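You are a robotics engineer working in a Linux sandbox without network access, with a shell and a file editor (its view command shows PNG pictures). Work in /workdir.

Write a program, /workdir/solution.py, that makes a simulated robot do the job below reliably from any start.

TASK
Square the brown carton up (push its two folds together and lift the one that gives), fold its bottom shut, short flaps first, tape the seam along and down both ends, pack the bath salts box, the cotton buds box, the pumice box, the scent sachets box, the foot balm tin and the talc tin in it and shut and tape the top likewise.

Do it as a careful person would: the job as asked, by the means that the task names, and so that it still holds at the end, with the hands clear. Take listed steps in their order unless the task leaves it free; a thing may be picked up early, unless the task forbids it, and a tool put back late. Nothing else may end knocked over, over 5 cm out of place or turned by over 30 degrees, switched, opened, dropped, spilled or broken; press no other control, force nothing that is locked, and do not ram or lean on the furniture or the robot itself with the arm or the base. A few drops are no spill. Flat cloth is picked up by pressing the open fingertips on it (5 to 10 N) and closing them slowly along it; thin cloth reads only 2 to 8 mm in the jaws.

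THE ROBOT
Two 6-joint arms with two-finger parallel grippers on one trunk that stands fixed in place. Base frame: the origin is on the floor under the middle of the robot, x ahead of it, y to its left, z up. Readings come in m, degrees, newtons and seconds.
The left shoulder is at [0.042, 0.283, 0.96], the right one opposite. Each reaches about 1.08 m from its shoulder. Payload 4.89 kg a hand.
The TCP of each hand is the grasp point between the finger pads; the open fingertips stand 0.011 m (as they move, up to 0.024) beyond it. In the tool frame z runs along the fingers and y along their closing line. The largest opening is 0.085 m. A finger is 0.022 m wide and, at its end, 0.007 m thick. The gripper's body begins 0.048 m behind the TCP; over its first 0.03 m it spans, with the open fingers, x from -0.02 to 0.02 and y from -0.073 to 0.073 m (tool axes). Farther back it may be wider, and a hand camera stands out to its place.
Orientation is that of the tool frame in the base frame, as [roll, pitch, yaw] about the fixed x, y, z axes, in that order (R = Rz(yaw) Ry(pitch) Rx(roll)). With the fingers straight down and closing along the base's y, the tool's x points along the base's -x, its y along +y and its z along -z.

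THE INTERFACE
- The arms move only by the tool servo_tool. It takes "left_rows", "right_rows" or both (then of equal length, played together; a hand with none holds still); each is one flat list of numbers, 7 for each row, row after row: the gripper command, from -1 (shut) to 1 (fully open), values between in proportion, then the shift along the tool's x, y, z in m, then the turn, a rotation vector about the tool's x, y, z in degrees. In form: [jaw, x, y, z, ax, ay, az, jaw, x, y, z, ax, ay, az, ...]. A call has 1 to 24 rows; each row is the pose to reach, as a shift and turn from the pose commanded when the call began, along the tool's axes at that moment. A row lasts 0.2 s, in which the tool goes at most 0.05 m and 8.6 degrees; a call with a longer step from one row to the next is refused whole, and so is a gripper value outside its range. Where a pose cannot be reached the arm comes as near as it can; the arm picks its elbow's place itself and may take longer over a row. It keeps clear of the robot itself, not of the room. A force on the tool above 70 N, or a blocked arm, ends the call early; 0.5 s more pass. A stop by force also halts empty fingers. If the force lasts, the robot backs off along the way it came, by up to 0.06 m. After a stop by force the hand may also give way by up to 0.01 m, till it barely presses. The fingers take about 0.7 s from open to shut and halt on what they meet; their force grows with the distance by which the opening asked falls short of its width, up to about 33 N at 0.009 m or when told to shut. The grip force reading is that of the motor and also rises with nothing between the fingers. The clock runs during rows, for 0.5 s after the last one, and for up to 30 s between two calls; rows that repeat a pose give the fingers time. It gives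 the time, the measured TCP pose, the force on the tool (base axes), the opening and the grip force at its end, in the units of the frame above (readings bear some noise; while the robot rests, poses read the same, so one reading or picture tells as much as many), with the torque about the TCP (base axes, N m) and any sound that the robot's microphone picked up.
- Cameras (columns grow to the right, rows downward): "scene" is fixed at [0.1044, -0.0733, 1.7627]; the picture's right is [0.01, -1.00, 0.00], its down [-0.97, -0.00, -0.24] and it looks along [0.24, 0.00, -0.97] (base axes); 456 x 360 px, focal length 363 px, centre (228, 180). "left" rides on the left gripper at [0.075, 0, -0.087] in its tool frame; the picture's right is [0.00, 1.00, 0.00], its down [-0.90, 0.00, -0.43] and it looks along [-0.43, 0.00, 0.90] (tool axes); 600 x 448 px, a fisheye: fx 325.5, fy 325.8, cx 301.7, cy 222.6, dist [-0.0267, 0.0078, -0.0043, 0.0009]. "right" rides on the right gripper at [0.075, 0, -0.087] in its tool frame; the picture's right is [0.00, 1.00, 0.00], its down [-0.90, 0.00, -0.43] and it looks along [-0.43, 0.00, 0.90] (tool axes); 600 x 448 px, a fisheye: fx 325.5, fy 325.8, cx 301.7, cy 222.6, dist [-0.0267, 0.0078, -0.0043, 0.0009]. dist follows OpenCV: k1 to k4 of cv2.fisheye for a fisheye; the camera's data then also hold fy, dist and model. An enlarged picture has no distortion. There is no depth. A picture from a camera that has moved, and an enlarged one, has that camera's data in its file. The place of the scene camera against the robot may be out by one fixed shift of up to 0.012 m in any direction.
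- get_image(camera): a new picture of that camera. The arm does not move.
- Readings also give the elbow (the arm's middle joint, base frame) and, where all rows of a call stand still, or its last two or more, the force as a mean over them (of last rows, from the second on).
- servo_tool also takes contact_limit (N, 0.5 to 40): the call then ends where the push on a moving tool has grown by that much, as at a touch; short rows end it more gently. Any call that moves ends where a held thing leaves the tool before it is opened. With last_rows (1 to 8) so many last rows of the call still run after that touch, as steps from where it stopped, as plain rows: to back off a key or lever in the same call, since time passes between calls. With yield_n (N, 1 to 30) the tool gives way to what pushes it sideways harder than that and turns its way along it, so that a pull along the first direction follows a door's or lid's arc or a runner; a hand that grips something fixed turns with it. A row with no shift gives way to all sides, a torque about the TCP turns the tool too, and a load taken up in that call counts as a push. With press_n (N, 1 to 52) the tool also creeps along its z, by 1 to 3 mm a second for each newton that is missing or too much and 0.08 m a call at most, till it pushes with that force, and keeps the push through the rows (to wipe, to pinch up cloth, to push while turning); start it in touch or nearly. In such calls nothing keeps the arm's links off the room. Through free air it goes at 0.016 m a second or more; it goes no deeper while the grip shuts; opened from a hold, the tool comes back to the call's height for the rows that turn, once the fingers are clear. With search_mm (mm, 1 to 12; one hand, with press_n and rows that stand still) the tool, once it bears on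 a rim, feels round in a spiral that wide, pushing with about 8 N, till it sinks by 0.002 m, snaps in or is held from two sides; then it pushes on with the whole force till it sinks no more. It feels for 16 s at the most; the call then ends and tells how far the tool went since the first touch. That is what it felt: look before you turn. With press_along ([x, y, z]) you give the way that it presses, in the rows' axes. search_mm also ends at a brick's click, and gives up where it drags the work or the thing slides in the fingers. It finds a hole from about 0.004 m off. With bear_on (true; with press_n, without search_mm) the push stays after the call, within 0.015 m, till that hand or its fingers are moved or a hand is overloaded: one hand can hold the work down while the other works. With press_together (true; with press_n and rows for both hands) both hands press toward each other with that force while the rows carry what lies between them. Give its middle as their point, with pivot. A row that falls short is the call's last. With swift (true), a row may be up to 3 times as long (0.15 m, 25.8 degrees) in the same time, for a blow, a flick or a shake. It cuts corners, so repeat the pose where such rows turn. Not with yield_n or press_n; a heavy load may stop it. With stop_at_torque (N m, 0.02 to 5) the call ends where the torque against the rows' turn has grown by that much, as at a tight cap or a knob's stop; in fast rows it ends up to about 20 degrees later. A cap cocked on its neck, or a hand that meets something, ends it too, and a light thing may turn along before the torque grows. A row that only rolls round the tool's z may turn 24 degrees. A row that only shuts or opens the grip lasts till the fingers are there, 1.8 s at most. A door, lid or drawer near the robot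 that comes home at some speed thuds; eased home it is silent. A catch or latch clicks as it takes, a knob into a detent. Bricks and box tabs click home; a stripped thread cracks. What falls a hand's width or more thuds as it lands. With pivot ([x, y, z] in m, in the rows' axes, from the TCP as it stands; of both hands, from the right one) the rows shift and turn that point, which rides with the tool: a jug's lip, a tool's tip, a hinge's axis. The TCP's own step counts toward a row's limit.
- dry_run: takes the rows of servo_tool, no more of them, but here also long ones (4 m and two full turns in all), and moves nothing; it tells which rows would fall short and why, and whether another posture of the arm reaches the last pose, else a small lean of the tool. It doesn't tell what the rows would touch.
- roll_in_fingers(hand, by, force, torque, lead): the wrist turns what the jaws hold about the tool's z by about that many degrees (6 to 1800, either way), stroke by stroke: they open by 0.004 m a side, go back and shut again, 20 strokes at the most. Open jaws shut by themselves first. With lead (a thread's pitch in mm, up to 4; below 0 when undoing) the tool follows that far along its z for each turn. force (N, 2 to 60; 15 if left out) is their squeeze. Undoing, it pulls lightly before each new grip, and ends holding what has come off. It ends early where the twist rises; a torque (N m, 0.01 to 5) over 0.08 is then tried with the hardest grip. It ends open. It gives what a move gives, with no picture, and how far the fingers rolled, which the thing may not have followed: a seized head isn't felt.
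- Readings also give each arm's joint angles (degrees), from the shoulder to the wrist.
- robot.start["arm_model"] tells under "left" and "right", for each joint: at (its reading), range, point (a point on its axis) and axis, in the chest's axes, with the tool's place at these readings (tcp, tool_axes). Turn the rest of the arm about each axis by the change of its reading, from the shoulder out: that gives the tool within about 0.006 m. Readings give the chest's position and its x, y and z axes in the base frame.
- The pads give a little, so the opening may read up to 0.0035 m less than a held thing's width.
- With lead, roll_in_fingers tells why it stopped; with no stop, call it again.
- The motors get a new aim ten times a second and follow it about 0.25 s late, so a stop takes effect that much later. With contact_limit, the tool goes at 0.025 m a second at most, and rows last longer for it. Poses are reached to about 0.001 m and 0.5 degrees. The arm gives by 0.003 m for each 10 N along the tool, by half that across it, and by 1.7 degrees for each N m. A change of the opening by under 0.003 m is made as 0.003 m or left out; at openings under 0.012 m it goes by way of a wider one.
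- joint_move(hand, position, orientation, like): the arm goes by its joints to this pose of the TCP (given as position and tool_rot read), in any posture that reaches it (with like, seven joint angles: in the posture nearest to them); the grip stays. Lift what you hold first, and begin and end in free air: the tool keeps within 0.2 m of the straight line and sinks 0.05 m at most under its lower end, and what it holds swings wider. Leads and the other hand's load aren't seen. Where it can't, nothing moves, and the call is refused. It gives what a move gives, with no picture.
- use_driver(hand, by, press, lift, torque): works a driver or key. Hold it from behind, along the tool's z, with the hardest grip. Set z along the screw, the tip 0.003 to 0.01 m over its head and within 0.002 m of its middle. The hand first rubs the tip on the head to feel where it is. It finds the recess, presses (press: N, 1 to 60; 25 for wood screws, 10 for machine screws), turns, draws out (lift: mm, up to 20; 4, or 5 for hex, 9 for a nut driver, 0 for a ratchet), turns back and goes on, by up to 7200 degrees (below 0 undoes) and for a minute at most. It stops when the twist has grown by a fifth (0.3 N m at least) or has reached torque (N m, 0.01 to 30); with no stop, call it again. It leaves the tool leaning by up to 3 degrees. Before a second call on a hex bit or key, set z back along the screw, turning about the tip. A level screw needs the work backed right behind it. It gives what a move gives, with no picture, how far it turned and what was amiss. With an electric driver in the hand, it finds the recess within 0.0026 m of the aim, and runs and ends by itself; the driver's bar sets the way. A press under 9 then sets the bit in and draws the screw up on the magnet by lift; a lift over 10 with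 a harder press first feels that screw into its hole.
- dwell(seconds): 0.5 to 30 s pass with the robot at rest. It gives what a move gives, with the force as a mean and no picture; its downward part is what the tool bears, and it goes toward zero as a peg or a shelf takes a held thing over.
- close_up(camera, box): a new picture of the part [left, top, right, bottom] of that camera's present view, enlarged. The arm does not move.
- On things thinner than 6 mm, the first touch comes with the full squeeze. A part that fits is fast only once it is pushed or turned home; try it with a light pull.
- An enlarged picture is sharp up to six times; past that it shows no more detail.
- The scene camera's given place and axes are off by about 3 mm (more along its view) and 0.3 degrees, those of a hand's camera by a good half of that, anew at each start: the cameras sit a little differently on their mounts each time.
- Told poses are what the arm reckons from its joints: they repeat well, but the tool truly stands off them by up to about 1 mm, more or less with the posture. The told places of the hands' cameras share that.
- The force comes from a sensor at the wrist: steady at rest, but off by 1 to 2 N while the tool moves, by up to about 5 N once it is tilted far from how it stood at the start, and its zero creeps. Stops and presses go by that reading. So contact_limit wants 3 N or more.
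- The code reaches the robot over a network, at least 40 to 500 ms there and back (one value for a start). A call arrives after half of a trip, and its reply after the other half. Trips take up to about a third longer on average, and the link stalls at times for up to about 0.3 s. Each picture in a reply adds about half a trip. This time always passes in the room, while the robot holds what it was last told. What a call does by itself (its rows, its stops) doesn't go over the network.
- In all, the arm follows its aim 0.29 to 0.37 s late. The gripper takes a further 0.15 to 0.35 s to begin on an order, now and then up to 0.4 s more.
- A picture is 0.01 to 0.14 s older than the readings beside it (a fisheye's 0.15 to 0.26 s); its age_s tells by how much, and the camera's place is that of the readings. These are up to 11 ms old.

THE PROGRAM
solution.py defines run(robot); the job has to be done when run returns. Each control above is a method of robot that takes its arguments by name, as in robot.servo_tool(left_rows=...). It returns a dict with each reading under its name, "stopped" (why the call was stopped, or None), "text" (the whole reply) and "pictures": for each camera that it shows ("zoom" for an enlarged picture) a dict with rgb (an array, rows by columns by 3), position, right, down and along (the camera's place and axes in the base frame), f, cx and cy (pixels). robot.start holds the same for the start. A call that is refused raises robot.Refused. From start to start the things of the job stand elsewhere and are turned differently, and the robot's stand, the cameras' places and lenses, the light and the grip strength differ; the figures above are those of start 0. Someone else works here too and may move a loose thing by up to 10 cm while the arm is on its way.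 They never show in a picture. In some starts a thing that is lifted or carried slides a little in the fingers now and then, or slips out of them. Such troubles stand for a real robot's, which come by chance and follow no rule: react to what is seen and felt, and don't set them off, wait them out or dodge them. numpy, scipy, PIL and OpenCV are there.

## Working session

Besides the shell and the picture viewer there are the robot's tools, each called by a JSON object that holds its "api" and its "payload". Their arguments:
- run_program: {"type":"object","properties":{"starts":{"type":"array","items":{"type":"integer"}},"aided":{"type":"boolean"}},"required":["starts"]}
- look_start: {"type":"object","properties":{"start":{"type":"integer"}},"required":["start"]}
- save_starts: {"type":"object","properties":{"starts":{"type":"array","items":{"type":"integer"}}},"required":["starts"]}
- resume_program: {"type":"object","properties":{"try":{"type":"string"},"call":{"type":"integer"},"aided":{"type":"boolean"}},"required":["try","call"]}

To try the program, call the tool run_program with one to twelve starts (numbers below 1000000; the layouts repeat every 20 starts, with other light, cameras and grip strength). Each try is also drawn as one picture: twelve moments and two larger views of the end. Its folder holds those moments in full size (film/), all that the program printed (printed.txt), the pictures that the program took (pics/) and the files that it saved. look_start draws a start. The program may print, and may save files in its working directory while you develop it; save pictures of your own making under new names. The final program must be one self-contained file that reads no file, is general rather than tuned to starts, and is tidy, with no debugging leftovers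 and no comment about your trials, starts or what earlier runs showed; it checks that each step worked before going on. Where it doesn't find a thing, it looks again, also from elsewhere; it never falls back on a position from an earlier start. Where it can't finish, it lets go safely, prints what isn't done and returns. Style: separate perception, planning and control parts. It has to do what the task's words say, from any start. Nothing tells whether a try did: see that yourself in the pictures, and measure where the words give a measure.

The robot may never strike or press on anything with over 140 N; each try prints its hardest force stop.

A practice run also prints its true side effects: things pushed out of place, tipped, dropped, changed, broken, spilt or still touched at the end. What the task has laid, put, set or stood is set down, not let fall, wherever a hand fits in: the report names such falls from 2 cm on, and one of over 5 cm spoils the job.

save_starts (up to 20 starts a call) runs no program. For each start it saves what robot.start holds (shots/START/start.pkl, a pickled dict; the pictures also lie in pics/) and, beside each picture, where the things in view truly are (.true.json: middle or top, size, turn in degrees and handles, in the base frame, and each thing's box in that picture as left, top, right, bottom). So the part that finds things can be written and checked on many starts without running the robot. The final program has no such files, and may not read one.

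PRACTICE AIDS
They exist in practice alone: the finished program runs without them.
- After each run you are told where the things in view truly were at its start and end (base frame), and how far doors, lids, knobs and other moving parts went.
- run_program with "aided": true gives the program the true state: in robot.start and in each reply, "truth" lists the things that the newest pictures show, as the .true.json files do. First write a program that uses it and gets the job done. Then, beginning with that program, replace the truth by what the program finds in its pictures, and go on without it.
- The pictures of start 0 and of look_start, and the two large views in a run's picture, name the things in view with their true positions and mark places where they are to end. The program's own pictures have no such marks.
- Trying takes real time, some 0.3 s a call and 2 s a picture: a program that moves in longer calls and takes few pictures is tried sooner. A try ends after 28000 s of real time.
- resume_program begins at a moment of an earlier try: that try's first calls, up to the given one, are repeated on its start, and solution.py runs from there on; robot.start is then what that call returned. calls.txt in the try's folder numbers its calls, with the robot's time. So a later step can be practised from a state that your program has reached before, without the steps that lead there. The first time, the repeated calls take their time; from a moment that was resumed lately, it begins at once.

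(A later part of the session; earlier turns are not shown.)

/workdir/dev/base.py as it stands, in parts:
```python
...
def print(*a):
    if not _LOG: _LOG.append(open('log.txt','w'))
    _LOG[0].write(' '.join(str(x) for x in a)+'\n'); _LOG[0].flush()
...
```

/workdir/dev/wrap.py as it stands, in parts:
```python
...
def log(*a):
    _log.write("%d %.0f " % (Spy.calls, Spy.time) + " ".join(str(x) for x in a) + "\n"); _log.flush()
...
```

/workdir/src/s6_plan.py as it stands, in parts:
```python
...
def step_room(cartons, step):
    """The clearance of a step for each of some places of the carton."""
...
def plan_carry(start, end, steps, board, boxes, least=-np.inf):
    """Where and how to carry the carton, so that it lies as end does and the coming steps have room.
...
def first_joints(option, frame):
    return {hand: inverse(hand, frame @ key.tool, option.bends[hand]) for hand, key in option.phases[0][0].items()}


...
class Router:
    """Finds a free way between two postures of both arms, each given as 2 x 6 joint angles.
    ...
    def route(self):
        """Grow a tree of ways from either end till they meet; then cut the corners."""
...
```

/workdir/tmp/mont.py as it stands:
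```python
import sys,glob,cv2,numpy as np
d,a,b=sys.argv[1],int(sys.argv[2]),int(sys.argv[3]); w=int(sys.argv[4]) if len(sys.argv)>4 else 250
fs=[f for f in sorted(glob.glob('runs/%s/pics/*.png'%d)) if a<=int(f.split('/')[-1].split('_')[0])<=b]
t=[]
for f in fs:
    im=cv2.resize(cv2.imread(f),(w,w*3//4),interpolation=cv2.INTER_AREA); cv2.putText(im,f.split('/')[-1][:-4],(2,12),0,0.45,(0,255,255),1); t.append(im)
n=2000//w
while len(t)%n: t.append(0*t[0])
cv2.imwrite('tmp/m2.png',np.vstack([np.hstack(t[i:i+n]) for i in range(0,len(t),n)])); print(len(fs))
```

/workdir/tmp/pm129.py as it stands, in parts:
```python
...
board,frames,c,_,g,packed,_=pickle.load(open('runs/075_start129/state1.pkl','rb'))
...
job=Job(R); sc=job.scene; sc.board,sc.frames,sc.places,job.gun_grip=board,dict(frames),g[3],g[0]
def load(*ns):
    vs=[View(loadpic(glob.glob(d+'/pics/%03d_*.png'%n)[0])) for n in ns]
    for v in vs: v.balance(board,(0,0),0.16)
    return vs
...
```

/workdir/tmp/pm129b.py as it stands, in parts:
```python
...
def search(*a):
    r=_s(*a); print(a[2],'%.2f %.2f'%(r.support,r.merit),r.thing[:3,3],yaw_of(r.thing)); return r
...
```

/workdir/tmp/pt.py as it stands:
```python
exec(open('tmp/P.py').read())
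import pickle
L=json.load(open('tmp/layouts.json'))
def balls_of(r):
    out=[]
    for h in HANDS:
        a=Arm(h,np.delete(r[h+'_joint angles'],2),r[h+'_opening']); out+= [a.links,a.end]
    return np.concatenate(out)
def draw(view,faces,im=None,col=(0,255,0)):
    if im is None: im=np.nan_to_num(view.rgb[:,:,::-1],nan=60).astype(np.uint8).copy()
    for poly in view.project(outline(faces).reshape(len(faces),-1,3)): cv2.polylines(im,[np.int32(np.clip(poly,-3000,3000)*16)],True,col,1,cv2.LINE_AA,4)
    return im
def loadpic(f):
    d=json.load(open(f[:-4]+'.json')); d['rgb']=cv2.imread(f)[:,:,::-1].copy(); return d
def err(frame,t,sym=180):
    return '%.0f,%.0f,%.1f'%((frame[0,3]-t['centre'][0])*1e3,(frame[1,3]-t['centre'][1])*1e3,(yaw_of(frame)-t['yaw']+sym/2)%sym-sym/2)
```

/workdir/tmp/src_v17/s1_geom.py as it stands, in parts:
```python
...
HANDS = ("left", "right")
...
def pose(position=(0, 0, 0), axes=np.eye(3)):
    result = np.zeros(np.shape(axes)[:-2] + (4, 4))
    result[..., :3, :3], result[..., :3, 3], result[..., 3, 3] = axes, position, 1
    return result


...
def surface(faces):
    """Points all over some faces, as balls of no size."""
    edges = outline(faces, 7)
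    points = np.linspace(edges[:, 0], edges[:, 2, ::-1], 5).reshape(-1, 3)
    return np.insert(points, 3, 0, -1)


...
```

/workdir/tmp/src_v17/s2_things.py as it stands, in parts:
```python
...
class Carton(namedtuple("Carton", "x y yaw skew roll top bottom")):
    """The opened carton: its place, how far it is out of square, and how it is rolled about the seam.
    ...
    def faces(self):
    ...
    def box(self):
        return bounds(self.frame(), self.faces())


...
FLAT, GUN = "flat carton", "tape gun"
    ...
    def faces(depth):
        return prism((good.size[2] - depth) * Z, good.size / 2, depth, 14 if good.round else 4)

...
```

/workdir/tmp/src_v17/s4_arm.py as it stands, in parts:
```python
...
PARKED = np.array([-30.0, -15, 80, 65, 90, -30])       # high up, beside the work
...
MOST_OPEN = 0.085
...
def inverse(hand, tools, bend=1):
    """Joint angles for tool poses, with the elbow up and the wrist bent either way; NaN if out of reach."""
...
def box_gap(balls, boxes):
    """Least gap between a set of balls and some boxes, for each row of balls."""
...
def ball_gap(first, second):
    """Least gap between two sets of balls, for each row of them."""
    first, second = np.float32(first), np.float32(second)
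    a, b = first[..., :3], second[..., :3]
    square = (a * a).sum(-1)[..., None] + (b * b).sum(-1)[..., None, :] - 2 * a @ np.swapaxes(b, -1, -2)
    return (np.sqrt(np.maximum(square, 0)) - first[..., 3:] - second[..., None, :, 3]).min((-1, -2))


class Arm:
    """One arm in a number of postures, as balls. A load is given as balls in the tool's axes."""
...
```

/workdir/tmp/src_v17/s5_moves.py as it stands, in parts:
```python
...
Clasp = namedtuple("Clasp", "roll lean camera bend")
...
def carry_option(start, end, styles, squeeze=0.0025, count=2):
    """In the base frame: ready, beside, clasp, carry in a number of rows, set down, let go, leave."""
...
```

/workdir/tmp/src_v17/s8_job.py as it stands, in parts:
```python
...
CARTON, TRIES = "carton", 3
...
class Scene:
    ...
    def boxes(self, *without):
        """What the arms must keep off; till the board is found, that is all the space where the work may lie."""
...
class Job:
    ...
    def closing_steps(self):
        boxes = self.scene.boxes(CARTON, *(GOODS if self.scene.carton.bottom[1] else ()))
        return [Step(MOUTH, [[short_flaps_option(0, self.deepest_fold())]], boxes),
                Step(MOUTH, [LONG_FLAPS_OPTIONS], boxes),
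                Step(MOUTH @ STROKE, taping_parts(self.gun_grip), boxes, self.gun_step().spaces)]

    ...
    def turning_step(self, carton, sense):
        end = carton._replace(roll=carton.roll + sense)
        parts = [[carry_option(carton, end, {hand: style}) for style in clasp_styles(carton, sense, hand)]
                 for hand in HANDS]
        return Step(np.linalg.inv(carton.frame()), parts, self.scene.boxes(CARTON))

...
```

View /workdir/tmp/m2.png

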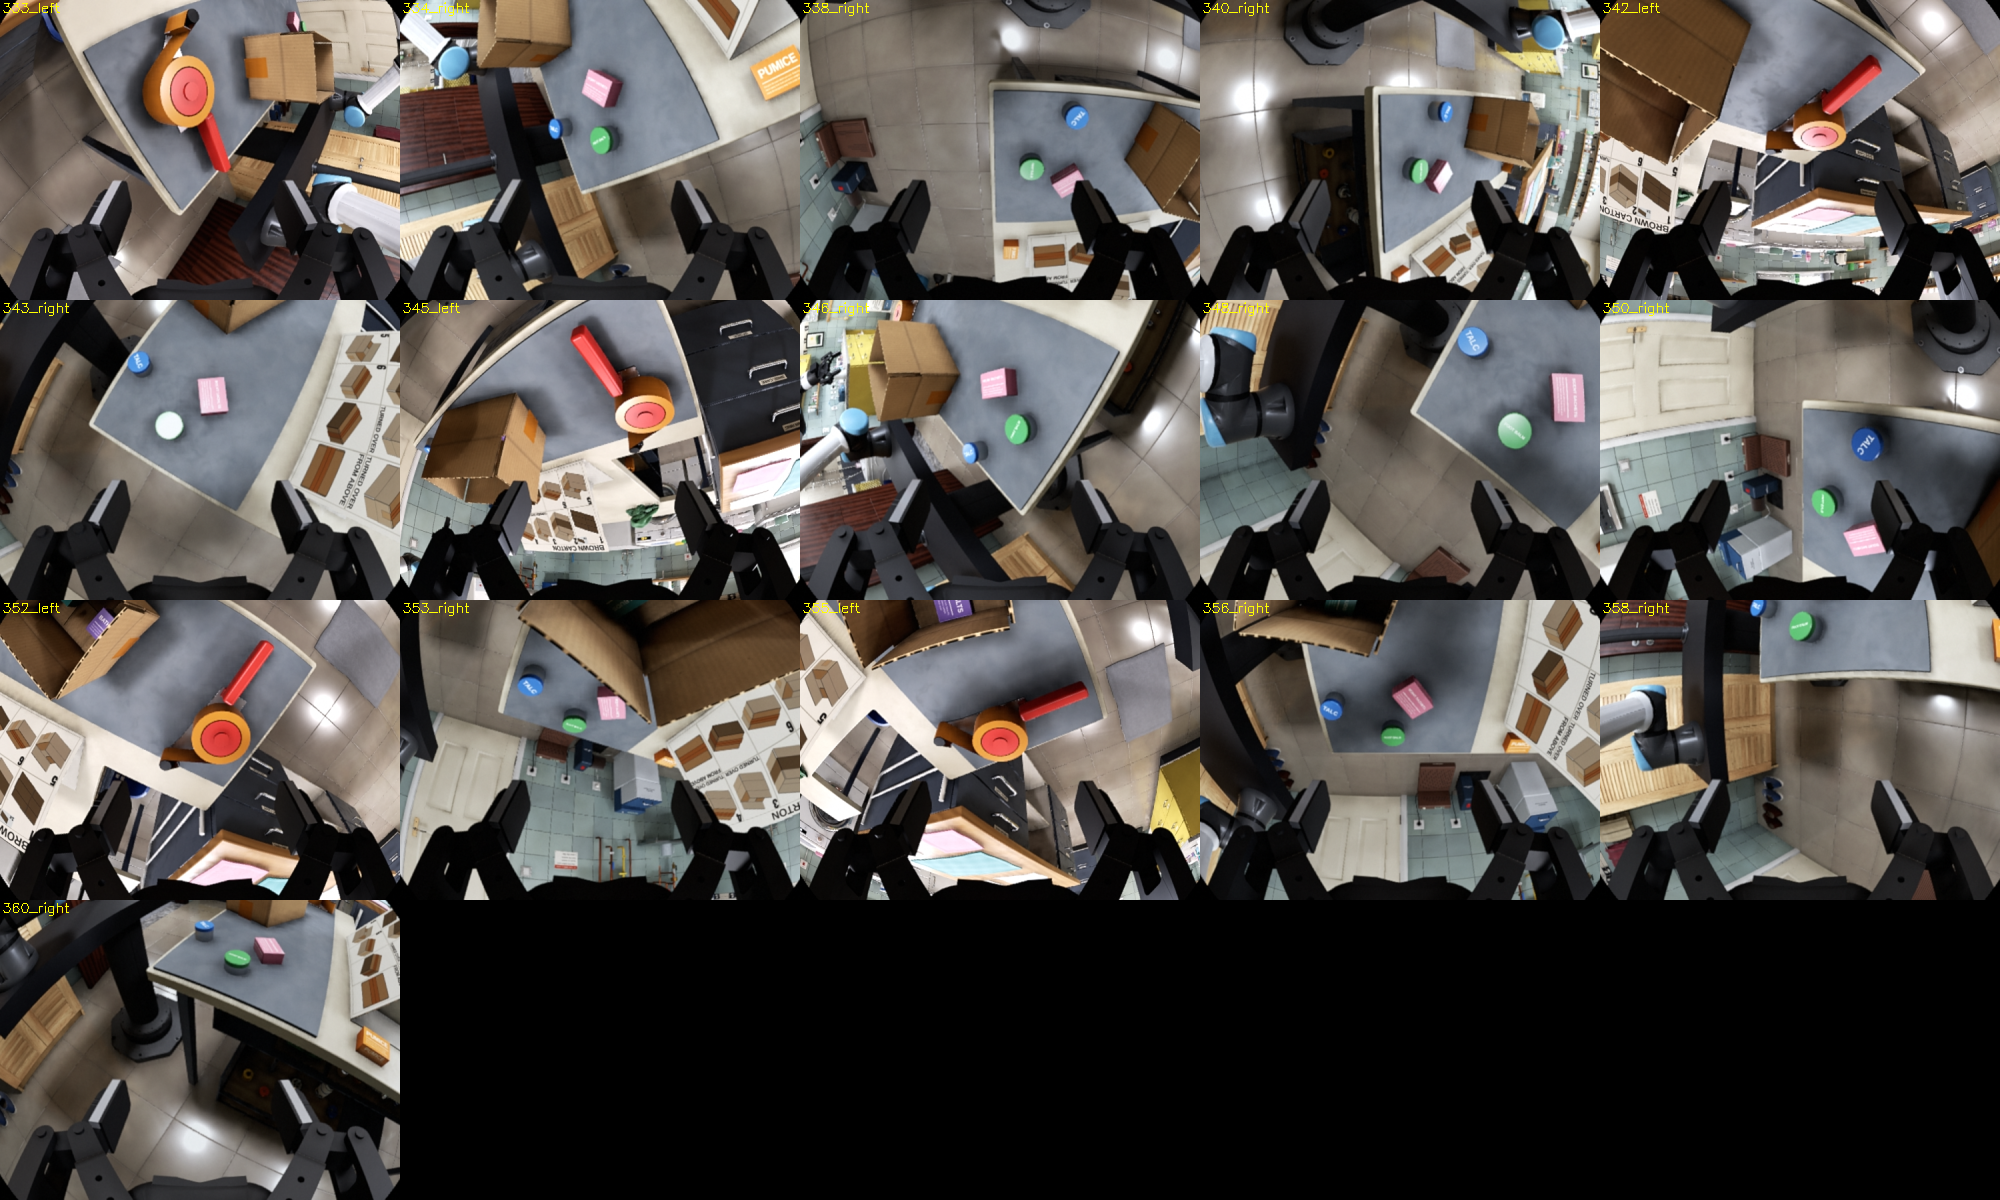

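```bash
cd /workdir; grep -n "def drag_options" -A28 src/s5_moves.py; grep -n "def pick_option" -B2 -A14 src/s5_moves.py; grep -n "def place_options" -B32 -A32 src/s5_moves.py; python3 - <<'E'
import glob,re
import numpy as np
S=[]
for f in sorted(glob.glob('runs/0[5-7]*/log.txt')):
    on=False
    for l in open(f):
        if '=== STEP 0' in l: on=True
        elif '=== STEP' in l: on=False
        m=re.search(r'search sup ([\d.]+) merit ([-\d.]+) up [-\d.]+ (.*?) \[',l)
        if on and m: S.append((float(m[1]),float(m[2]),m[3],f.split('/')[1]))
S.sort(); print(len(S)); 
for s in S[:40]: print(s)
E
```

```text
364:def drag_options(name, shift):
365-    """In the frame of the flat carton or of the gun, a hand pressed on it slides it: ready, touch, slide, leave."""
366-    point, options = CREASE + 2 * CARD * Z if name == FLAT else GUN_HUB, []
367-    for hand, lean, way in product(HANDS, (0, 30), (X, -X, Y, -Y)):
368-        back, side = leaning(way, lean)
369-        start = fingertips(point + 0.011 * sin(lean) * Z, back, side, 0.051)
370-        keys = moved(start, 0.04 * Z), start, moved(start, shift), moved(start, shift + 0.04 * Z)
371-        options.append(Option([[{hand: key}] for key in keys], {hand: 1}))
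372-    return options
373-
374-
375-def tipping(name, frame, angle):
376-    """The move, in the base frame, that tips a thing which stands on its side over the edge of its underside."""
377-    way = -frame[:3, 2]
378-    edge = (frame[:3, 3] + way * RIGID[name].rests[0][2, 3]) * (X + Y) + BOARD_Z * Z
379-    return pose(edge) @ turned(np.cross(Z, way), angle) @ pose(-edge)
380-
381-
382-def pinches(name, frame):
383-    """The hand, open and shut, at each place where a thing that stands on its side can be pinched from above."""
384-    if name == GUN:
385-        roll, *handle = apply(frame, [GUN_ROLL, HANDLE + 0.025 * X, HANDLE - 0.02 * X])
386-        places = [(roll + 0.015 * Z, 2 * GUN_LEVEL, 0.012)]
387-        places += [(point - 0.008 * Z, 2 * HANDLE_HALF[2], 0.012) for point in handle]
388-    else:
389-        places = [(apply(frame, [GOODS[name].size[2] / 2 * Z])[0], GOODS[name].size[2], 0.004)]
390-    for (point, width, squeeze), lean, camera in product(places, (0, 25, -25, 45, -45), (1, -1)):
391-        back, side = leaning(np.cross(Z, frame[:3, 2]), lean)
392-        shut = fingertips(point, back, camera * side, width - squeeze)
324-
325-
326:def pick_option(hand, grip, yaw, spare):
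327-    """In the good's frame, with the fingers wider than it by spare: ready, round it, lifted."""
328-    key = Key(turned(Z, yaw) @ grip.tool, grip.opening + spare)
329-    return Option([[{hand: moved(key, height * Z)}] for height in (0.07, 0, 0.07)], {hand: 1}, grip)
330-
331-
332-def slot(name, packed):
333-    """Where a good goes after those packed so far.
334-
335-    The first two stacks stand against the end walls, and the way in keeps off these.
336-    """
337-    order = list(dict.fromkeys(GOODS[each].stack for each in (*packed, name)))
338-    lengths = [max(good.size[0] for good in GOODS.values() if good.stack == stack) for stack in order]
339-    index = order.index(GOODS[name].stack)
340-    side = (-1, 1, 0)[index]
314-    length, width, height = GOODS[name].size
315-    return np.array([(x * (length - height) / 2, y * (width - height) / 2, height / 2, 0.7 * height)
316-                     for x in (1, -1) for y in (1, -1)])
317-
318-
319-def good_grip(name, lean, camera):
320-    """A hand round a good's width, in the good's frame."""
321-    _, width, height = GOODS[name].size
322-    back, side = leaning(X, lean)
323-    return fingertips((height - 0.022 + 0.007 * abs(sin(lean))) * Z, back, camera * side, width)
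324-
325-
326-def pick_option(hand, grip, yaw, spare):
327-    """In the good's frame, with the fingers wider than it by spare: ready, round it, lifted."""
328-    key = Key(turned(Z, yaw) @ grip.tool, grip.opening + spare)
329-    return Option([[{hand: moved(key, height * Z)}] for height in (0.07, 0, 0.07)], {hand: 1}, grip)
330-
331-
332-def slot(name, packed):
333-    """Where a good goes after those packed so far.
334-
335-    The first two stacks stand against the end walls, and the way in keeps off these.
336-    """
337-    order = list(dict.fromkeys(GOODS[each].stack for each in (*packed, name)))
338-    lengths = [max(good.size[0] for good in GOODS.values() if good.stack == stack) for stack in order]
339-    index = order.index(GOODS[name].stack)
340-    side = (-1, 1, 0)[index]
341-    place = side * (HALF_LENGTH - lengths[index] / 2) if side else (lengths[0] - lengths[1]) / 2
342-    level = sum(GOODS[each].size[2] for each in packed if GOODS[each].stack == GOODS[name].stack)
343-    return Slot(side, place, place - side * (0.015 if len(order) < 3 else 0.006), CARD - HALF_HEIGHT + level)
344-
345-
346:def place_options(name, hand, packed):
347-    """In the carton's frame: ready, low, over its place, leave."""
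348-    walls = [Box(pose(side * (half + 0.05) * axis + FLAP / 2 * Z), (0.15, 0.15, HALF_HEIGHT + FLAP / 2) - 0.1 * axis)
349-             for side in (1, -1) for half, axis in ((HALF_LENGTH - 0.002, X), (HALF_WIDTH, Y))]
350-    _, place, entry, level = slot(name, packed)
351-    low, top = level + HOVER, HALF_HEIGHT + FLAP + 0.03
352-    options = []
353-    for lean, camera in product(range(-36, 37, 12), (1, -1)):
354-        grip = good_grip(name, lean, camera)
355-        keys = [moved(grip, (x, 0, z)) for x, z in ((entry, top), (entry, low), (place, low), (place, top))]
356-        way = np.linspace(keys[3].tool, moved(keys[2], -HOVER * Z).tool, 6)
357-        if box_gap(carried(way, hand_balls(0.055)), walls).min() > 0.004:
358-            options.append(Option([[{hand: key}] for key in keys], {hand: 1}, grip))
359-    return options
360-
361-
362-# ---- Sliding things, and setting right those that have fallen
363-
364-def drag_options(name, shift):
365-    """In the frame of the flat carton or of the gun, a hand pressed on it slides it: ready, touch, slide, leave."""
366-    point, options = CREASE + 2 * CARD * Z if name == FLAT else GUN_HUB, []
367-    for hand, lean, way in product(HANDS, (0, 30), (X, -X, Y, -Y)):
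368-        back, side = leaning(way, lean)
369-        start = fingertips(point + 0.011 * sin(lean) * Z, back, side, 0.051)
370-        keys = moved(start, 0.04 * Z), start, moved(start, shift), moved(start, shift + 0.04 * Z)
371-        options.append(Option([[{hand: key}] for key in keys], {hand: 1}))
372-    return options
373-
374-
375-def tipping(name, frame, angle):
376-    """The move, in the base frame, that tips a thing which stands on its side over the edge of its underside."""
377-    way = -frame[:3, 2]
378-    edge = (frame[:3, 3] + way * RIGID[name].rests[0][2, 3]) * (X + Y) + BOARD_Z * Z
521
(0.28, -0.04, 'pumice box', '055_start71')
(0.32, -0.01, 'pumice box', '055_start71')
(0.49, 0.47, 'pumice box', '055_start71')
(0.5, 0.35, 'scent sachets box', '054_start61')
(0.58, 0.74, 'pumice box', '050_start44')
(0.6, 0.28, 'scent sachets box', '075_start129')
(0.6, 2.23, 'tape gun', '056_start77')
(0.62, 0.79, 'bath salts box', '056_start77')
(0.63, 0.45, 'scent sachets box', '050_start52')
(0.63, 0.91, 'bath salts box', '056_start107')
(0.65, 0.69, 'pumice box', '056_start60')
(0.68, 4.26, 'flat carton', '054_start42')
(0.69, 0.73, 'foot balm tin', '054_start40')
(0.69, 0.77, 'foot balm tin', '050_start43')
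(0.69, 2.59, 'tape gun', '056_start75')
(0.7, 1.01, 'bath salts box', '056_start87')
(0.7, 1.15, 'bath salts box', '059_start91')
(0.7, 2.78, 'tape gun', '060_start75')
(0.71, 1.02, 'bath salts box', '055_start87')
(0.71, 1.24, 'bath salts box', '055_start73')
(0.72, 0.84, 'foot balm tin', '050_start49')
(0.72, 4.3, 'tape gun', '057_start0')
(0.73, 0.81, 'pumice box', '054_start40')
(0.74, 0.9, 'scent sachets box', '050_start49')
(0.74, 1.25, 'bath salts box', '054_start40')
(0.74, 2.32, 'tape gun', '050_start46')
(0.74, 2.37, 'tape gun', '054_start42')
(0.74, 3.35, 'tape gun', '055_start71')
(0.74, 5.35, 'flat carton', '056_start60')
(0.75, 0.75, 'pumice box', '050_start44')
(0.75, 0.75, 'talc tin', '050_start49')
(0.75, 0.86, 'foot balm tin', '055_start73')
(0.75, 0.89, 'foot balm tin', '056_start63')
(0.75, 0.9, 'foot balm tin', '054_start63')
(0.75, 0.91, 'foot balm tin', '055_start63')
(0.75, 1.17, 'bath salts box', '062_start98')
(0.75, 1.23, 'cotton buds box', '055_start67')
(0.75, 1.26, 'pumice box', '054_start57')
(0.75, 4.76, 'flat carton', '059_start82')
(0.75, 5.7, 'flat carton', '054_start67')
```

View /workdir/runs/074_start129/film.png

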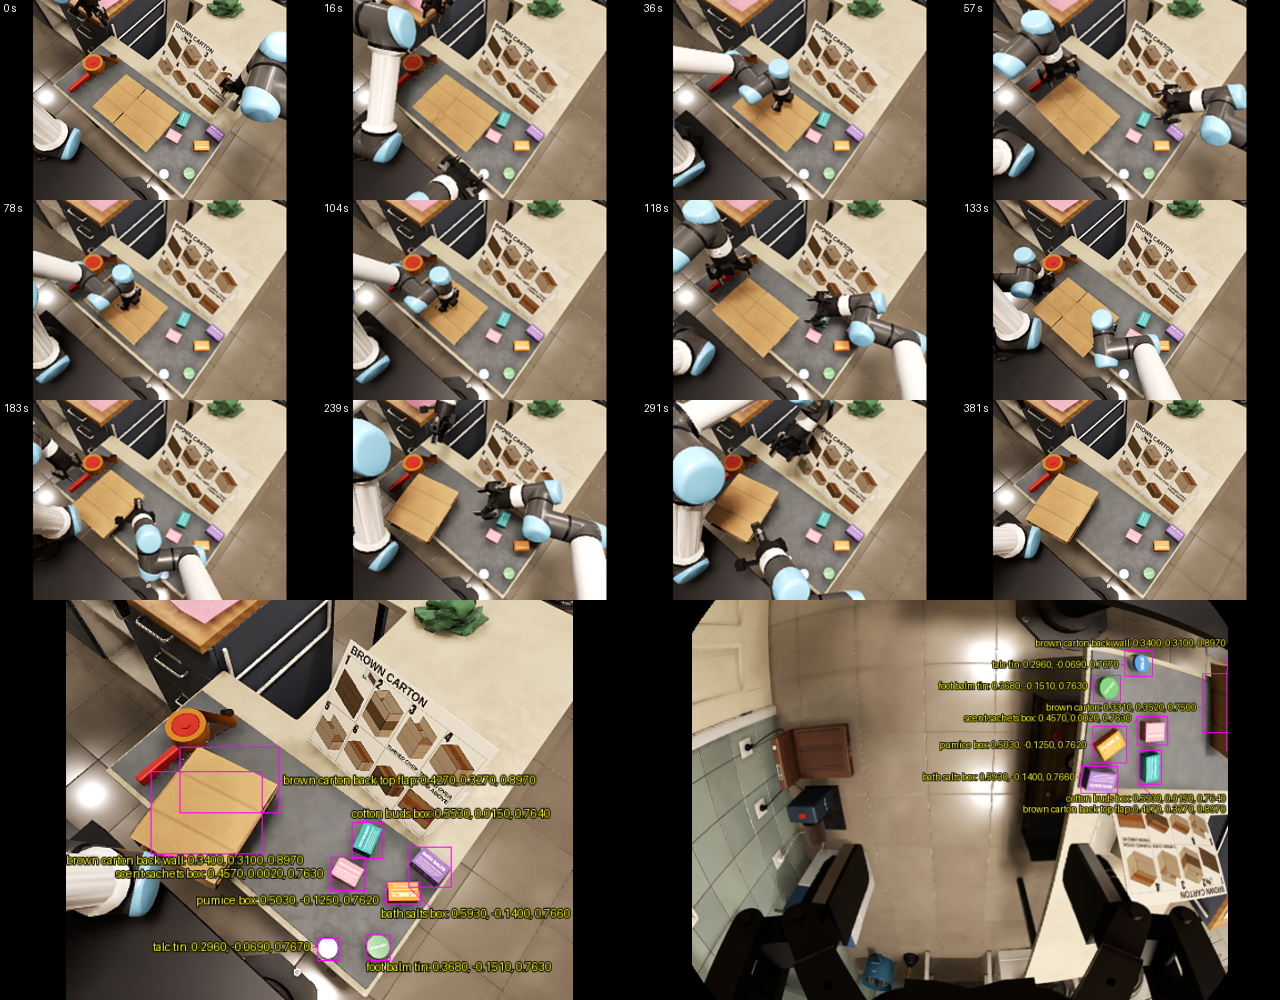

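```bash
cd /workdir && cat > tmp/pm129c.py <<'E'
__name__='x'
exec(open('tmp/pm129.py').read())
FL,CS=pickle.load(open('tmp/pm129.pkl','rb'))
sc.frames.pop(FLAT,None)
print({n:f[:2,3] for n,f in sc.frames.items()})
for cs in CS:
    sc.carton=carton=Carton(*cs)
    for roll in ([carton.roll] if cs is CS[0] else [-90]):
      sc.carton=carton=carton._replace(roll=roll)
      missing=(180-carton.roll)%360; print(carton, missing)
      for sense in {90: (90,), 180: (90, -90), 270: (-90,)}[missing]:
        end=carton._replace(roll=carton.roll+sense)
        t0=time.time()
        w,place,styles=plan_carry(carton,end,job.closing_steps(),board,sc.boxes(CARTON))
        print(w,place,styles,time.time()-t0)
        if place:
            opt=carry_option(carton,place,styles)
            goal=np.array([first_joints(opt,pose())[h] for h in HANDS]); print(goal)
            r=Router(np.array([PARKED,PARKED]),goal,dict.fromkeys(HANDS,MOST_OPEN),dict.fromkeys(HANDS),False,sc.boxes())
            print(r.at_ends*1e3)
            t0=time.time()
            try: print(len(r.route()))
            except Setback as e: print(e)
            print(time.time()-t0)
        else:
            st=job.turning_step(carton,sense); room=step_room([carton],st)[0]; print('room',room)
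            print(plan_carry(carton,carton,[st],board,sc.boxes(CARTON),max(0,room+0.003)))
E
python3 tmp/pm129c.py; cat runs/074_start129/printed.txt; grep -n "def clasp_styles" -B25 -A50 src/s5_moves.py
```

```text
board [0.453 0.245] -0.3300373297410816
{'tape gun': array([0.457, 0.571]), 'bath salts box': array([ 0.594, -0.139]), 'cotton buds box': array([0.551, 0.017]), 'pumice box': array([ 0.504, -0.123]), 'scent sachets box': array([0.456, 0.004]), 'foot balm tin': array([ 0.366, -0.15 ]), 'talc tin': array([ 0.294, -0.067])}
Carton(x=np.float64(0.3648198981955699), y=np.float64(0.34068379071483706), yaw=np.float64(268.54359814806287), skew=np.float64(25.195100344145114), roll=-90, top=(0, 0), bottom=(0, 0)) 270
0.06944896629512401 Carton(x=np.float64(0.363197166377501), y=np.float64(0.3258203848470898), yaw=np.float64(-90.33003732974107), skew=np.float64(25.195100344145114), roll=-180, top=(0, 0), bottom=(0, 0)) {'left': Clasp(roll=15.0, lean=28, camera=1, bend=1), 'right': Clasp(roll=30.0, lean=48, camera=-1, bend=1)} 11.17561960220337
[[ -62.972  -13.542  143.232  108.839   65.872 -162.692]
 [  46.049   36.337  123.831  213.345   75.208  131.334]]
[[103.045  51.105 144.    103.045 224.333 144.    302.681]
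 [ 18.616   9.976 108.306  72.338  12.458  90.289  84.141]]
80
9.951159954071045
Carton(x=np.float64(0.33408929879091126), y=np.float64(0.3322746697991497), yaw=np.float64(281.0910879282889), skew=np.float64(14.635406094356874), roll=-90, top=(0, 0), bottom=(0, 0)) 270
0.06935965088037602 Carton(x=np.float64(0.3931966686737398), y=np.float64(0.32564757866096744), yaw=np.float64(-80.33003732974107), skew=np.float64(14.635406094356874), roll=-180, top=(0, 0), bottom=(0, 0)) {'left': Clasp(roll=15.0, lean=48, camera=-1, bend=1), 'right': Clasp(roll=45.0, lean=38, camera=1, bend=1)} 15.534981489181519
[[-83.149 -12.259 145.634  88.052  66.816   1.442]
 [ 47.552  36.341 124.391 216.339  80.559 -64.787]]
[[103.045  26.89  144.    103.045 224.333 144.    302.681]
 [ 28.732  -6.068 105.937  71.218  24.741  88.385 166.552]]
there is no free way for the arms
57.01490044593811
Stopped: there is no free way for the arms. Not done: turn its bottom up; fold the bottom's short flaps; fold the bottom's long flaps; tape the bottom; put the tape gun back; turn the carton upright; pack the goods; fold the top's short flaps; fold the top's long flaps; tape the top.
Not packed: bath salts box, cotton buds box, pumice box, scent sachets box, foot balm tin, talc tin.
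101-    back, under = (turned(X, style.roll)[:3, :3] @ way for way in leaning(out, style.lean))
102-    return fingertips(out * (HALF_LENGTH + CARD + gap) + 0.011 * under, back, style.camera * under, 0.055)
103-
104-
105-def clasp_option(styles, roll=0):
106-    """In the frame of a carton that has been rolled since it was clasped: ready, beside, in touch."""
107-    def row(gap):
108-        return within(turned(X, roll), [{hand: clasp(hand, style, gap) for hand, style in styles.items()}])[0]
109-
110-    bends = {hand: style.bend for hand, style in styles.items()}
111-    return Option([[raised(row(0.035), 0.05)], [row(0.03)], [row(0)]], bends, styles)
112-
113-
114-def carry_option(start, end, styles, squeeze=0.0025, count=2):
115-    """In the base frame: ready, beside, clasp, carry in a number of rows, set down, let go, leave."""
116-    def at(share, lift=0.0):
117-        keys = {hand: clasp(hand, style, -squeeze) for hand, style in styles.items()}
118-        return within(carrying(start, end, share, lift), [keys])
119-
120-    first, last = clasp_option(styles), clasp_option(styles, end.roll - start.roll)
121-    carry = [at(share, 0.006)[0] for share in np.linspace(0, 1, count + 1)]
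122-    return first._replace(phases=[within(start.frame(), phase) for phase in first.phases[:2]] + [at(0), carry, at(1)]
123-                          + [within(end.frame(), phase) for phase in last.phases[1::-1]])
124-
125-
126:def clasp_styles(carton, roll, hand):
127-    """The ways in which a hand can clasp the carton, clear of its flaps, to roll it by some angle."""
128-    walls = carried(np.linalg.inv(carton.frame()), surface(carton.faces()))
129-    styles = [Clasp(tilt - roll / 2, lean, camera, bend) for bend in (1, -1) for tilt in (0, -15, 15, -30, 30, -45, 45)
130-              for lean, camera in ((38, 1), (48, -1), (28, 1), (55, 1), (65, -1))]
131-    return [style for style in styles
132-            if ball_gap(carried(clasp(hand, style, 0).tool, hand_balls(0.055)[PALM]), walls) > 0.006]
133-
134-
135-# ---- The flaps. These poses are given in the carton's mouth frame.
136-
137-def flap_axes(out, angle):
138-    """The direction from a flap's crease to its edge, and that of its outer face."""
139-    return leaning(out, -angle)
140-
141-
142-def short_flaps_option(skew, deepest):
143-    """Both hands square the carton by its short flaps and fold them: ready, beside, fold, leave."""
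144-    def row(angle, gap=0.0, turn=0.0):
145-        keys = {}
146-        for hand in HANDS:
147-            end = -SIDE[hand] * X
148-            out = turned(Z, turn)[:3, :3] @ end
149-            (along, normal), (back, side) = flap_axes(out, angle), leaning(out, 25)
150-            off = CARD / 2 + gap + 0.011 * abs(side @ normal)
151-            point = end * HALF_LENGTH - SHORT_DROP * Z + 0.062 * along + normal * off
152-            keys[hand] = fingertips(point, back, side, 0.0595)
153-        return keys
154-
155-    fold = [row(*values) for values in stages((0, 0, 0.01, skew), (2, 0, 0, skew), (3, 3, 0, skew), (4, 6, 0, 0),
156-                                              (round(deepest / 5), deepest, 0, 0))]
157-    leave = [row(angle) for angle in np.arange(deepest, 55, -10)] + [raised(row(55, 0.01), 0.06)]
158-    return Option([[raised(row(0, 0.025, skew), 0.05)], [row(0, 0.025, skew)], fold, leave], UNBENT)
159-
160-
161-def long_flaps_option(pincher, first, keep_camera, push_camera, bend):
162-    """One hand keeps the short flaps down while the other folds a long flap by its end; the first
163-    then pushes the second long flap and presses both: ready, keep, pinch, fold, cross over, push,
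164-    let go, press, leave. Its fingers barely span the short flaps, so they catch one after the other.
165-    """
166-    keeper, end = OTHER[pincher], -SIDE[pincher] * X
167-
168-    def keep(height, shift=0.0, lean=0):
169-        point = -0.022 * first * Y + height * Z - shift * end
170-        return {keeper: fingertips(point, leaning(-end, lean)[0], keep_camera * Y, MOST_OPEN)}
171-
172-    def pinch(angle, away=0.0, opening=0.0):
173-        along, normal = flap_axes(first * Y, angle)
174-        back = along * cos(60) + end * sin(60)
175-        centre = first * HALF_WIDTH * Y + normal * CARD / 2 + 0.061 * along + 0.103 * end + away * back
176-        return {pincher: fingertips(centre - finger_length(opening) * back, back, end, opening)}
```

```bash
cd /workdir && sed -n 72,100p runs/074_start129/calls.txt | cut -c1-260; sed -n 1,90p src/s4_arm.py; sed -n 1,100p src/s5_moves.py
```

```text
72 239.2 s servo_tool
73 239.4 s get_image
74 239.6 s get_image
75 244.0 s servo_tool
76 244.2 s get_image
77 247.6 s servo_tool
78 247.8 s get_image
79 251.9 s servo_tool
80 252.0 s get_image
81 252.2 s get_image
82 256.3 s servo_tool
83 256.5 s get_image
84 256.7 s get_image
85 290.6 s servo_tool
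86 290.8 s get_image
87 291.1 s get_image
88 295.4 s servo_tool
89 295.6 s get_image
90 295.8 s get_image
91 300.9 s servo_tool
92 302.5 s servo_tool
93 302.6 s get_image
94 302.9 s get_image
95 336.2 s servo_tool
96 336.4 s get_image
97 336.6 s get_image
98 340.8 s servo_tool
99 341.0 s get_image
100 341.2 s get_image
# ======================================================================================
# Planning: the arms and what they must keep clear of
# ======================================================================================

SIDE = {"left": 1.0, "right": -1.0}
SHOULDER = {hand: np.array([0.06, 0.42 * side, 0.96]) for hand, side in SIDE.items()}
UPPER_ARM, FOREARM, WRIST_OFFSET, WRIST, HAND_LENGTH = 0.425, 0.3922, 0.1337, 0.100, 0.242
JOINT_LOW = np.array([-165.0, -90, 12, -62, -147, -172])        # swung farther, the hand may meet its own wrist
JOINT_HIGH = np.array([165.0, 108, 160, 269, 147, 172])
PARKED = np.array([-30.0, -15, 80, 65, 90, -30])       # high up, beside the work
LEAST_SWING = 10        # nearer to zero the wrist locks
MOST_OPEN = 0.085
LINK_MARGIN = 0.008     # the robot halts by itself before its links meet
FROM_ELBOW, PALM = slice(17, None), slice(-12)      # among an arm's balls, and among a hand's
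TRUNK = [Box(pose((-0.12, 0, 0.4)), np.array([0.3, 0.7, 0.405])),       # deck
         Box(pose((-0.063, 0, 1.3)), np.array([0.035, 0.035, 0.5])),    # mast
         Box(pose((0, 0, 1.8)), np.array([0.2, 0.2, 0.1]))]             # scene camera


def finger_length(opening):
    """How far the fingertips stand beyond the TCP."""
    return np.interp(opening, [0, 0.0425, 0.051, 0.06, 0.073, MOST_OPEN],
                     [0.0235, 0.0215, 0.0206, 0.0187, 0.0155, 0.011])


def forward(hand, joints):
    """For rows of six joint angles: the tool, the links as (start, end, radius, balls), a box round the upper arm."""
    side = SIDE[hand]
    pan, lift, elbow, pitch, swing, roll = np.moveaxis(joints, -1, 0)[..., None]
    out, across = X * cos(pan) - side * Y * sin(pan), Y * cos(pan) + side * X * sin(pan)
    upper, fore, wrist = (out * sin(a) + Z * cos(a) for a in (lift, lift + elbow, lift + elbow - pitch + 90))
    inward = -side * across
    shoulder = SHOULDER[hand] + 0 * out
    knee = shoulder + UPPER_ARM * upper
    wrist1 = knee + FOREARM * fore
    wrist2 = wrist1 + WRIST_OFFSET * inward
    wrist3 = wrist2 + WRIST * wrist
    z = inward * cos(swing) + np.cross(across, wrist) * sin(swing)
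    x = side * np.cross(z, wrist) * sin(roll) - wrist * cos(roll)
    links = (
        (shoulder, shoulder + 0.158 * inward, 0.06, 5),
        (shoulder + 0.138 * inward, shoulder + 0.138 * inward + 0.4 * upper, 0.05, 12),
        (knee + 0.027 * inward, knee + 0.147 * inward, 0.055, 4),
        (knee + 0.007 * inward + 0.01 * fore, wrist1 + 0.007 * inward, 0.039, 14),
        (wrist1 - 0.013 * inward, wrist1 + 0.127 * inward, 0.041, 6),
        (wrist2 - 0.01 * wrist, wrist2 + 0.11 * wrist, 0.041, 5),
        (wrist3 - 0.02 * z, wrist3 + 0.06 * z, 0.041, 4),
    )
    hull = pose((shoulder + knee) / 2 + 0.144 * inward, np.stack([upper, inward, np.cross(upper, inward)], -1))
    tool = pose(wrist3 + HAND_LENGTH * z, np.stack([x, np.cross(z, x), z], -1))
    return tool, links, Box(hull, np.array([0.245, 0.086, 0.072]))


def inverse(hand, tools, bend=1):
    """Joint angles for tool poses, with the elbow up and the wrist bent either way; NaN if out of reach."""
    side, x, z = SIDE[hand], tools[..., :3, 0], tools[..., :3, 2]

    def dot(a, b):
        return (a * b).sum(-1)

    centre = tools[..., :3, 3] - HAND_LENGTH * z - SHOULDER[hand]
    with np.errstate(invalid="ignore", divide="ignore"):
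        heading = np.arctan2(centre[..., 1], centre[..., 0])
        heading = heading + side * np.arcsin(WRIST_OFFSET / np.linalg.norm(centre[..., :2], axis=-1))
        out = X * np.cos(heading)[..., None] + Y * np.sin(heading)[..., None]
        across = np.cross(Z, out)
        wrist = np.expand_dims(bend, -1) * unit(np.cross(z, across))
        reach, rise = dot(centre - WRIST * wrist, out), (centre - WRIST * wrist)[..., 2]
        elbow = np.arccos((reach ** 2 + rise ** 2 - UPPER_ARM ** 2 - FOREARM ** 2) / (2 * UPPER_ARM * FOREARM))
        lift = np.arctan2(reach, rise) - np.arctan2(FOREARM * np.sin(elbow), UPPER_ARM + FOREARM * np.cos(elbow))
        pitch = lift + elbow + np.pi / 2 - np.arctan2(dot(wrist, out), wrist[..., 2])
        swing = bend * np.arccos(-side * dot(across, z))
        roll = np.arctan2(side * dot(np.cross(z, wrist), x), -dot(wrist, x))
        joints = np.degrees(np.stack([-side * heading, lift, elbow, pitch, swing, roll], -1))
        joints[..., 3] = (joints[..., 3] + 76.5) % 360 - 76.5
    return joints


def joint_room(joints):
    """What is left before a joint meets its limit; a degree counts as two millimetres."""
    return 0.002 * np.nan_to_num(np.minimum(joints - JOINT_LOW, JOINT_HIGH - joints).min(-1), nan=-90)


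@lru_cache(maxsize=None)
def hand_balls(opening):
    """Balls (x, y, z, radius in tool axes) that cover a hand; its fingers come last."""
    half, tip = opening / 2, finger_length(opening)
    knuckle = np.array([np.interp(opening, [0, 0.05], [0.054, 0.061]),
                        np.interp(opening, [0, 0.05, MOST_OPEN], [-0.066, -0.079, -0.089])])
    link = np.linspace(knuckle, (half + 0.023, tip - 0.051), 3)
# ======================================================================================
# Planning: the hand poses of each step, in the frame of the thing worked on
# ======================================================================================

Key = namedtuple("Key", "tool opening")

# One way to do a step. phases is a list of lists of rows; a row gives a Key for one hand or both.
# bends tells for each hand which way its wrist is bent, load what the left hand holds.
Option = namedtuple("Option", "phases bends style load", defaults=(None, None))
UNBENT = {"left": 1, "right": 1}


def fingertips(point, back, camera_side, opening):
    """The hand with the middle of its fingertips at point, its wrist toward back."""
    z = -unit(back)
    x = unit(camera_side - z * (camera_side @ z))
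    return Key(pose(point - z * finger_length(opening), np.column_stack([x, np.cross(z, x), z])), opening)


def leaning(out, angle):
    """The upright leant toward a level direction, and that direction dipped by as much."""
    return Z * cos(angle) + out * sin(angle), out * cos(angle) - Z * sin(angle)


def moved(key, shift=0 * Z, opening=None):
    return Key(pose(shift) @ key.tool, key.opening if opening is None else opening)


def raised(row, height):
    return {hand: moved(key, height * Z) for hand, key in row.items()}


def within(frame, rows):
    return [{hand: Key(frame @ key.tool, key.opening) for hand, key in row.items()} for row in rows]


# ---- The flat carton

CREASE = np.array([HALF_WIDTH - HALF_LENGTH, 0, CARD])      # between the two lower panels

# The angles of the long and the short lower panel to the board, and the squeeze on each fold.
# The creases spring back, so the carton is bent well past square.
SQUARING = stages((0, 2, 0, 0.0035), (4, 10, 0, 0.003), (6, 22, 0, 0.001), (4, 30, 5, 0.001), (5, 33, 20, 0.001),
                  (7, 35, 40, 0.001), (4, 38, 52, 0.001), (6, 42, 68, 0.001), (6, 45, 85, 0.001), (2, 46, 89, 0.001))
LOWERING = stages((0, 46, 89, 0.001), (7, 38, 70, 0.001), (9, 20, 70, 0.001), (7, 6, 72, 0.001), (2, 3, 66, 0))
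# A half-opened carton gives too easily to be lifted by its fold, so it stays on the board.
RIGHTING, RELAXING = stages((0, 0.3, 15, 0.002), (14, 0.3, 86, 0.002)), stages((0, 0.3, 86, 0.002), (4, 0.3, 66, 0))


def squaring_option(hands, opened=0):
    """The first hand takes the fold that gives: ready, beside, push, lift, lower, leave.

    opened is the angle at which the short panels already stand.
    """
    def row(long_angle, short_angle, squeeze):
        short_angle = max(short_angle, opened)
        giving = CREASE + 2 * HALF_LENGTH * (X * cos(long_angle) + Z * sin(long_angle))
        other = CREASE + 2 * HALF_WIDTH * (Z * sin(short_angle) - X * cos(short_angle))
        outward = unit(giving - other) * (CARD * sin((long_angle + short_angle) / 2) - squeeze)
        keys = []
        for fold, end, angle, below in ((giving + outward, X, short_angle, 0.0025),
                                        (other - outward, -X, long_angle, 0.0015 + 0.01 * sin(opened))):
            back, out = leaning(end, max(0.0, angle - 70))
            keys.append(fingertips(fold + 0.011 * out - below * back, back, out, 0.051))
        return dict(zip(hands, keys))

    lift, lower = (SQUARING, LOWERING) if opened < 15 else (RIGHTING, RELAXING)
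    touching, lowered = row(0.3, 0, 0), row(*lower[-1])
    beside = {hand: moved(touching[hand], 0.011 * end) for hand, end in zip(hands, (X, -X))}
    leave = [{hand: moved(lowered[hand], (out, 0, up)) for hand, (out, up) in zip(hands, shifts)}
             for shifts in (((0.015, 0), (-0.04, 0)), ((0.015, 0.06), (-0.06, 0.01)), ((0.015, 0.15), (-0.06, 0.06)))]
    return Option([[raised(beside, 0.06)], [beside], [row(0.3, 0, SQUARING[0][2])],
                   [row(*values) for values in lift], [row(*values) for values in lower], leave], UNBENT)


def shoving_option(hand, opened):
    """A hand pushes a half-opened carton away from what lies at the fold that gives: ready, beside, push, leave."""
    wall = CREASE + 2 * HALF_LENGTH * X + HALF_WIDTH * (Z * sin(opened) - X * cos(opened))
    key = fingertips(wall + (0.011 + CARD) * X, Z, X, 0.051)
    way = (0.01, 0.09), (0.01, 0), (-0.055, 0), (-0.045, 0.09)
    return Option([[{hand: moved(key, (x, 0, z))}] for x, z in way], {hand: 1})


# ---- Carrying and turning the carton

def carrying(start, end, share, lift=0.0):
    """The carton's frame on its way between two resting places, which may lie a quarter roll apart."""
    first, last, roll = start.frame(), end.frame(), end.roll - start.roll
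    frame = blend(first, last, share)
    if roll:
        frame[2, 3] = BOARD_Z + start.height() * cos(90 * share) + end.height() * sin(90 * share)
    return pose(lift * Z) @ frame @ turned(X, roll * share)


Clasp = namedtuple("Clasp", "roll lean camera bend")


def clasp(hand, style, gap):
    """A hand's fingertips on the middle of its end wall, in the carton's frame."""
    out = -SIDE[hand] * X
```

```bash
cd /workdir && python3 tmp/mont.py 074_start129 74 92 400; cat > tmp/pm129d.py <<'E'
__name__='x'
exec(open('tmp/pm129.py').read())
FL,CS=pickle.load(open('tmp/pm129.pkl','rb'))
sc.frames.pop(FLAT,None)
for cs,pl,st in ((CS[0],(0.3632,0.3258,-90.33),{'left': Clasp(roll=15.0, lean=28, camera=1, bend=1), 'right': Clasp(roll=30.0, lean=48, camera=-1, bend=1)}),
  (CS[1],(0.3932,0.3256,-80.33),{'left': Clasp(roll=15.0, lean=48, camera=-1, bend=1), 'right': Clasp(roll=45.0, lean=38, camera=1, bend=1)})):
    c=Carton(*cs); e=c._replace(x=pl[0],y=pl[1],yaw=pl[2],roll=-180)
    opt=carry_option(c,e,st)
    for ph in opt.phases[:3]:
        k=ph[0]['left']; a=Arm('left',inverse('left',k.tool)[None],k.opening)
        g=np.array([box_gap(a.balls[:,i:i+1],[c.box()])[0] for i in range(a.balls.shape[1])])
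        print('box',np.argmin(g),g.min(),'links',box_gap(a.links,[c.box()]),'surf',ball_gap(a.links,surface(c.faces())[None]),a.links.shape)
E
python3 tmp/pm129d.py
```

```text
7
board [0.453 0.245] -0.3300373297410816
box 72 0.0058659960232559415 links [0.012] surf [0.012] (1, 50, 4)
box 72 0.0008659960232560481 links [0.012] surf [0.012] (1, 50, 4)
box 72 -0.03163400397674387 links [0.014] surf [0.014] (1, 50, 4)
box 4 -0.0060680892466474234 links [-0.006] surf [-0.005] (1, 50, 4)
box 4 -0.0060680892466474234 links [-0.006] surf [-0.006] (1, 50, 4)
box 78 -0.018224875010987348 links [-0.006] surf [-0.006] (1, 50, 4)
```

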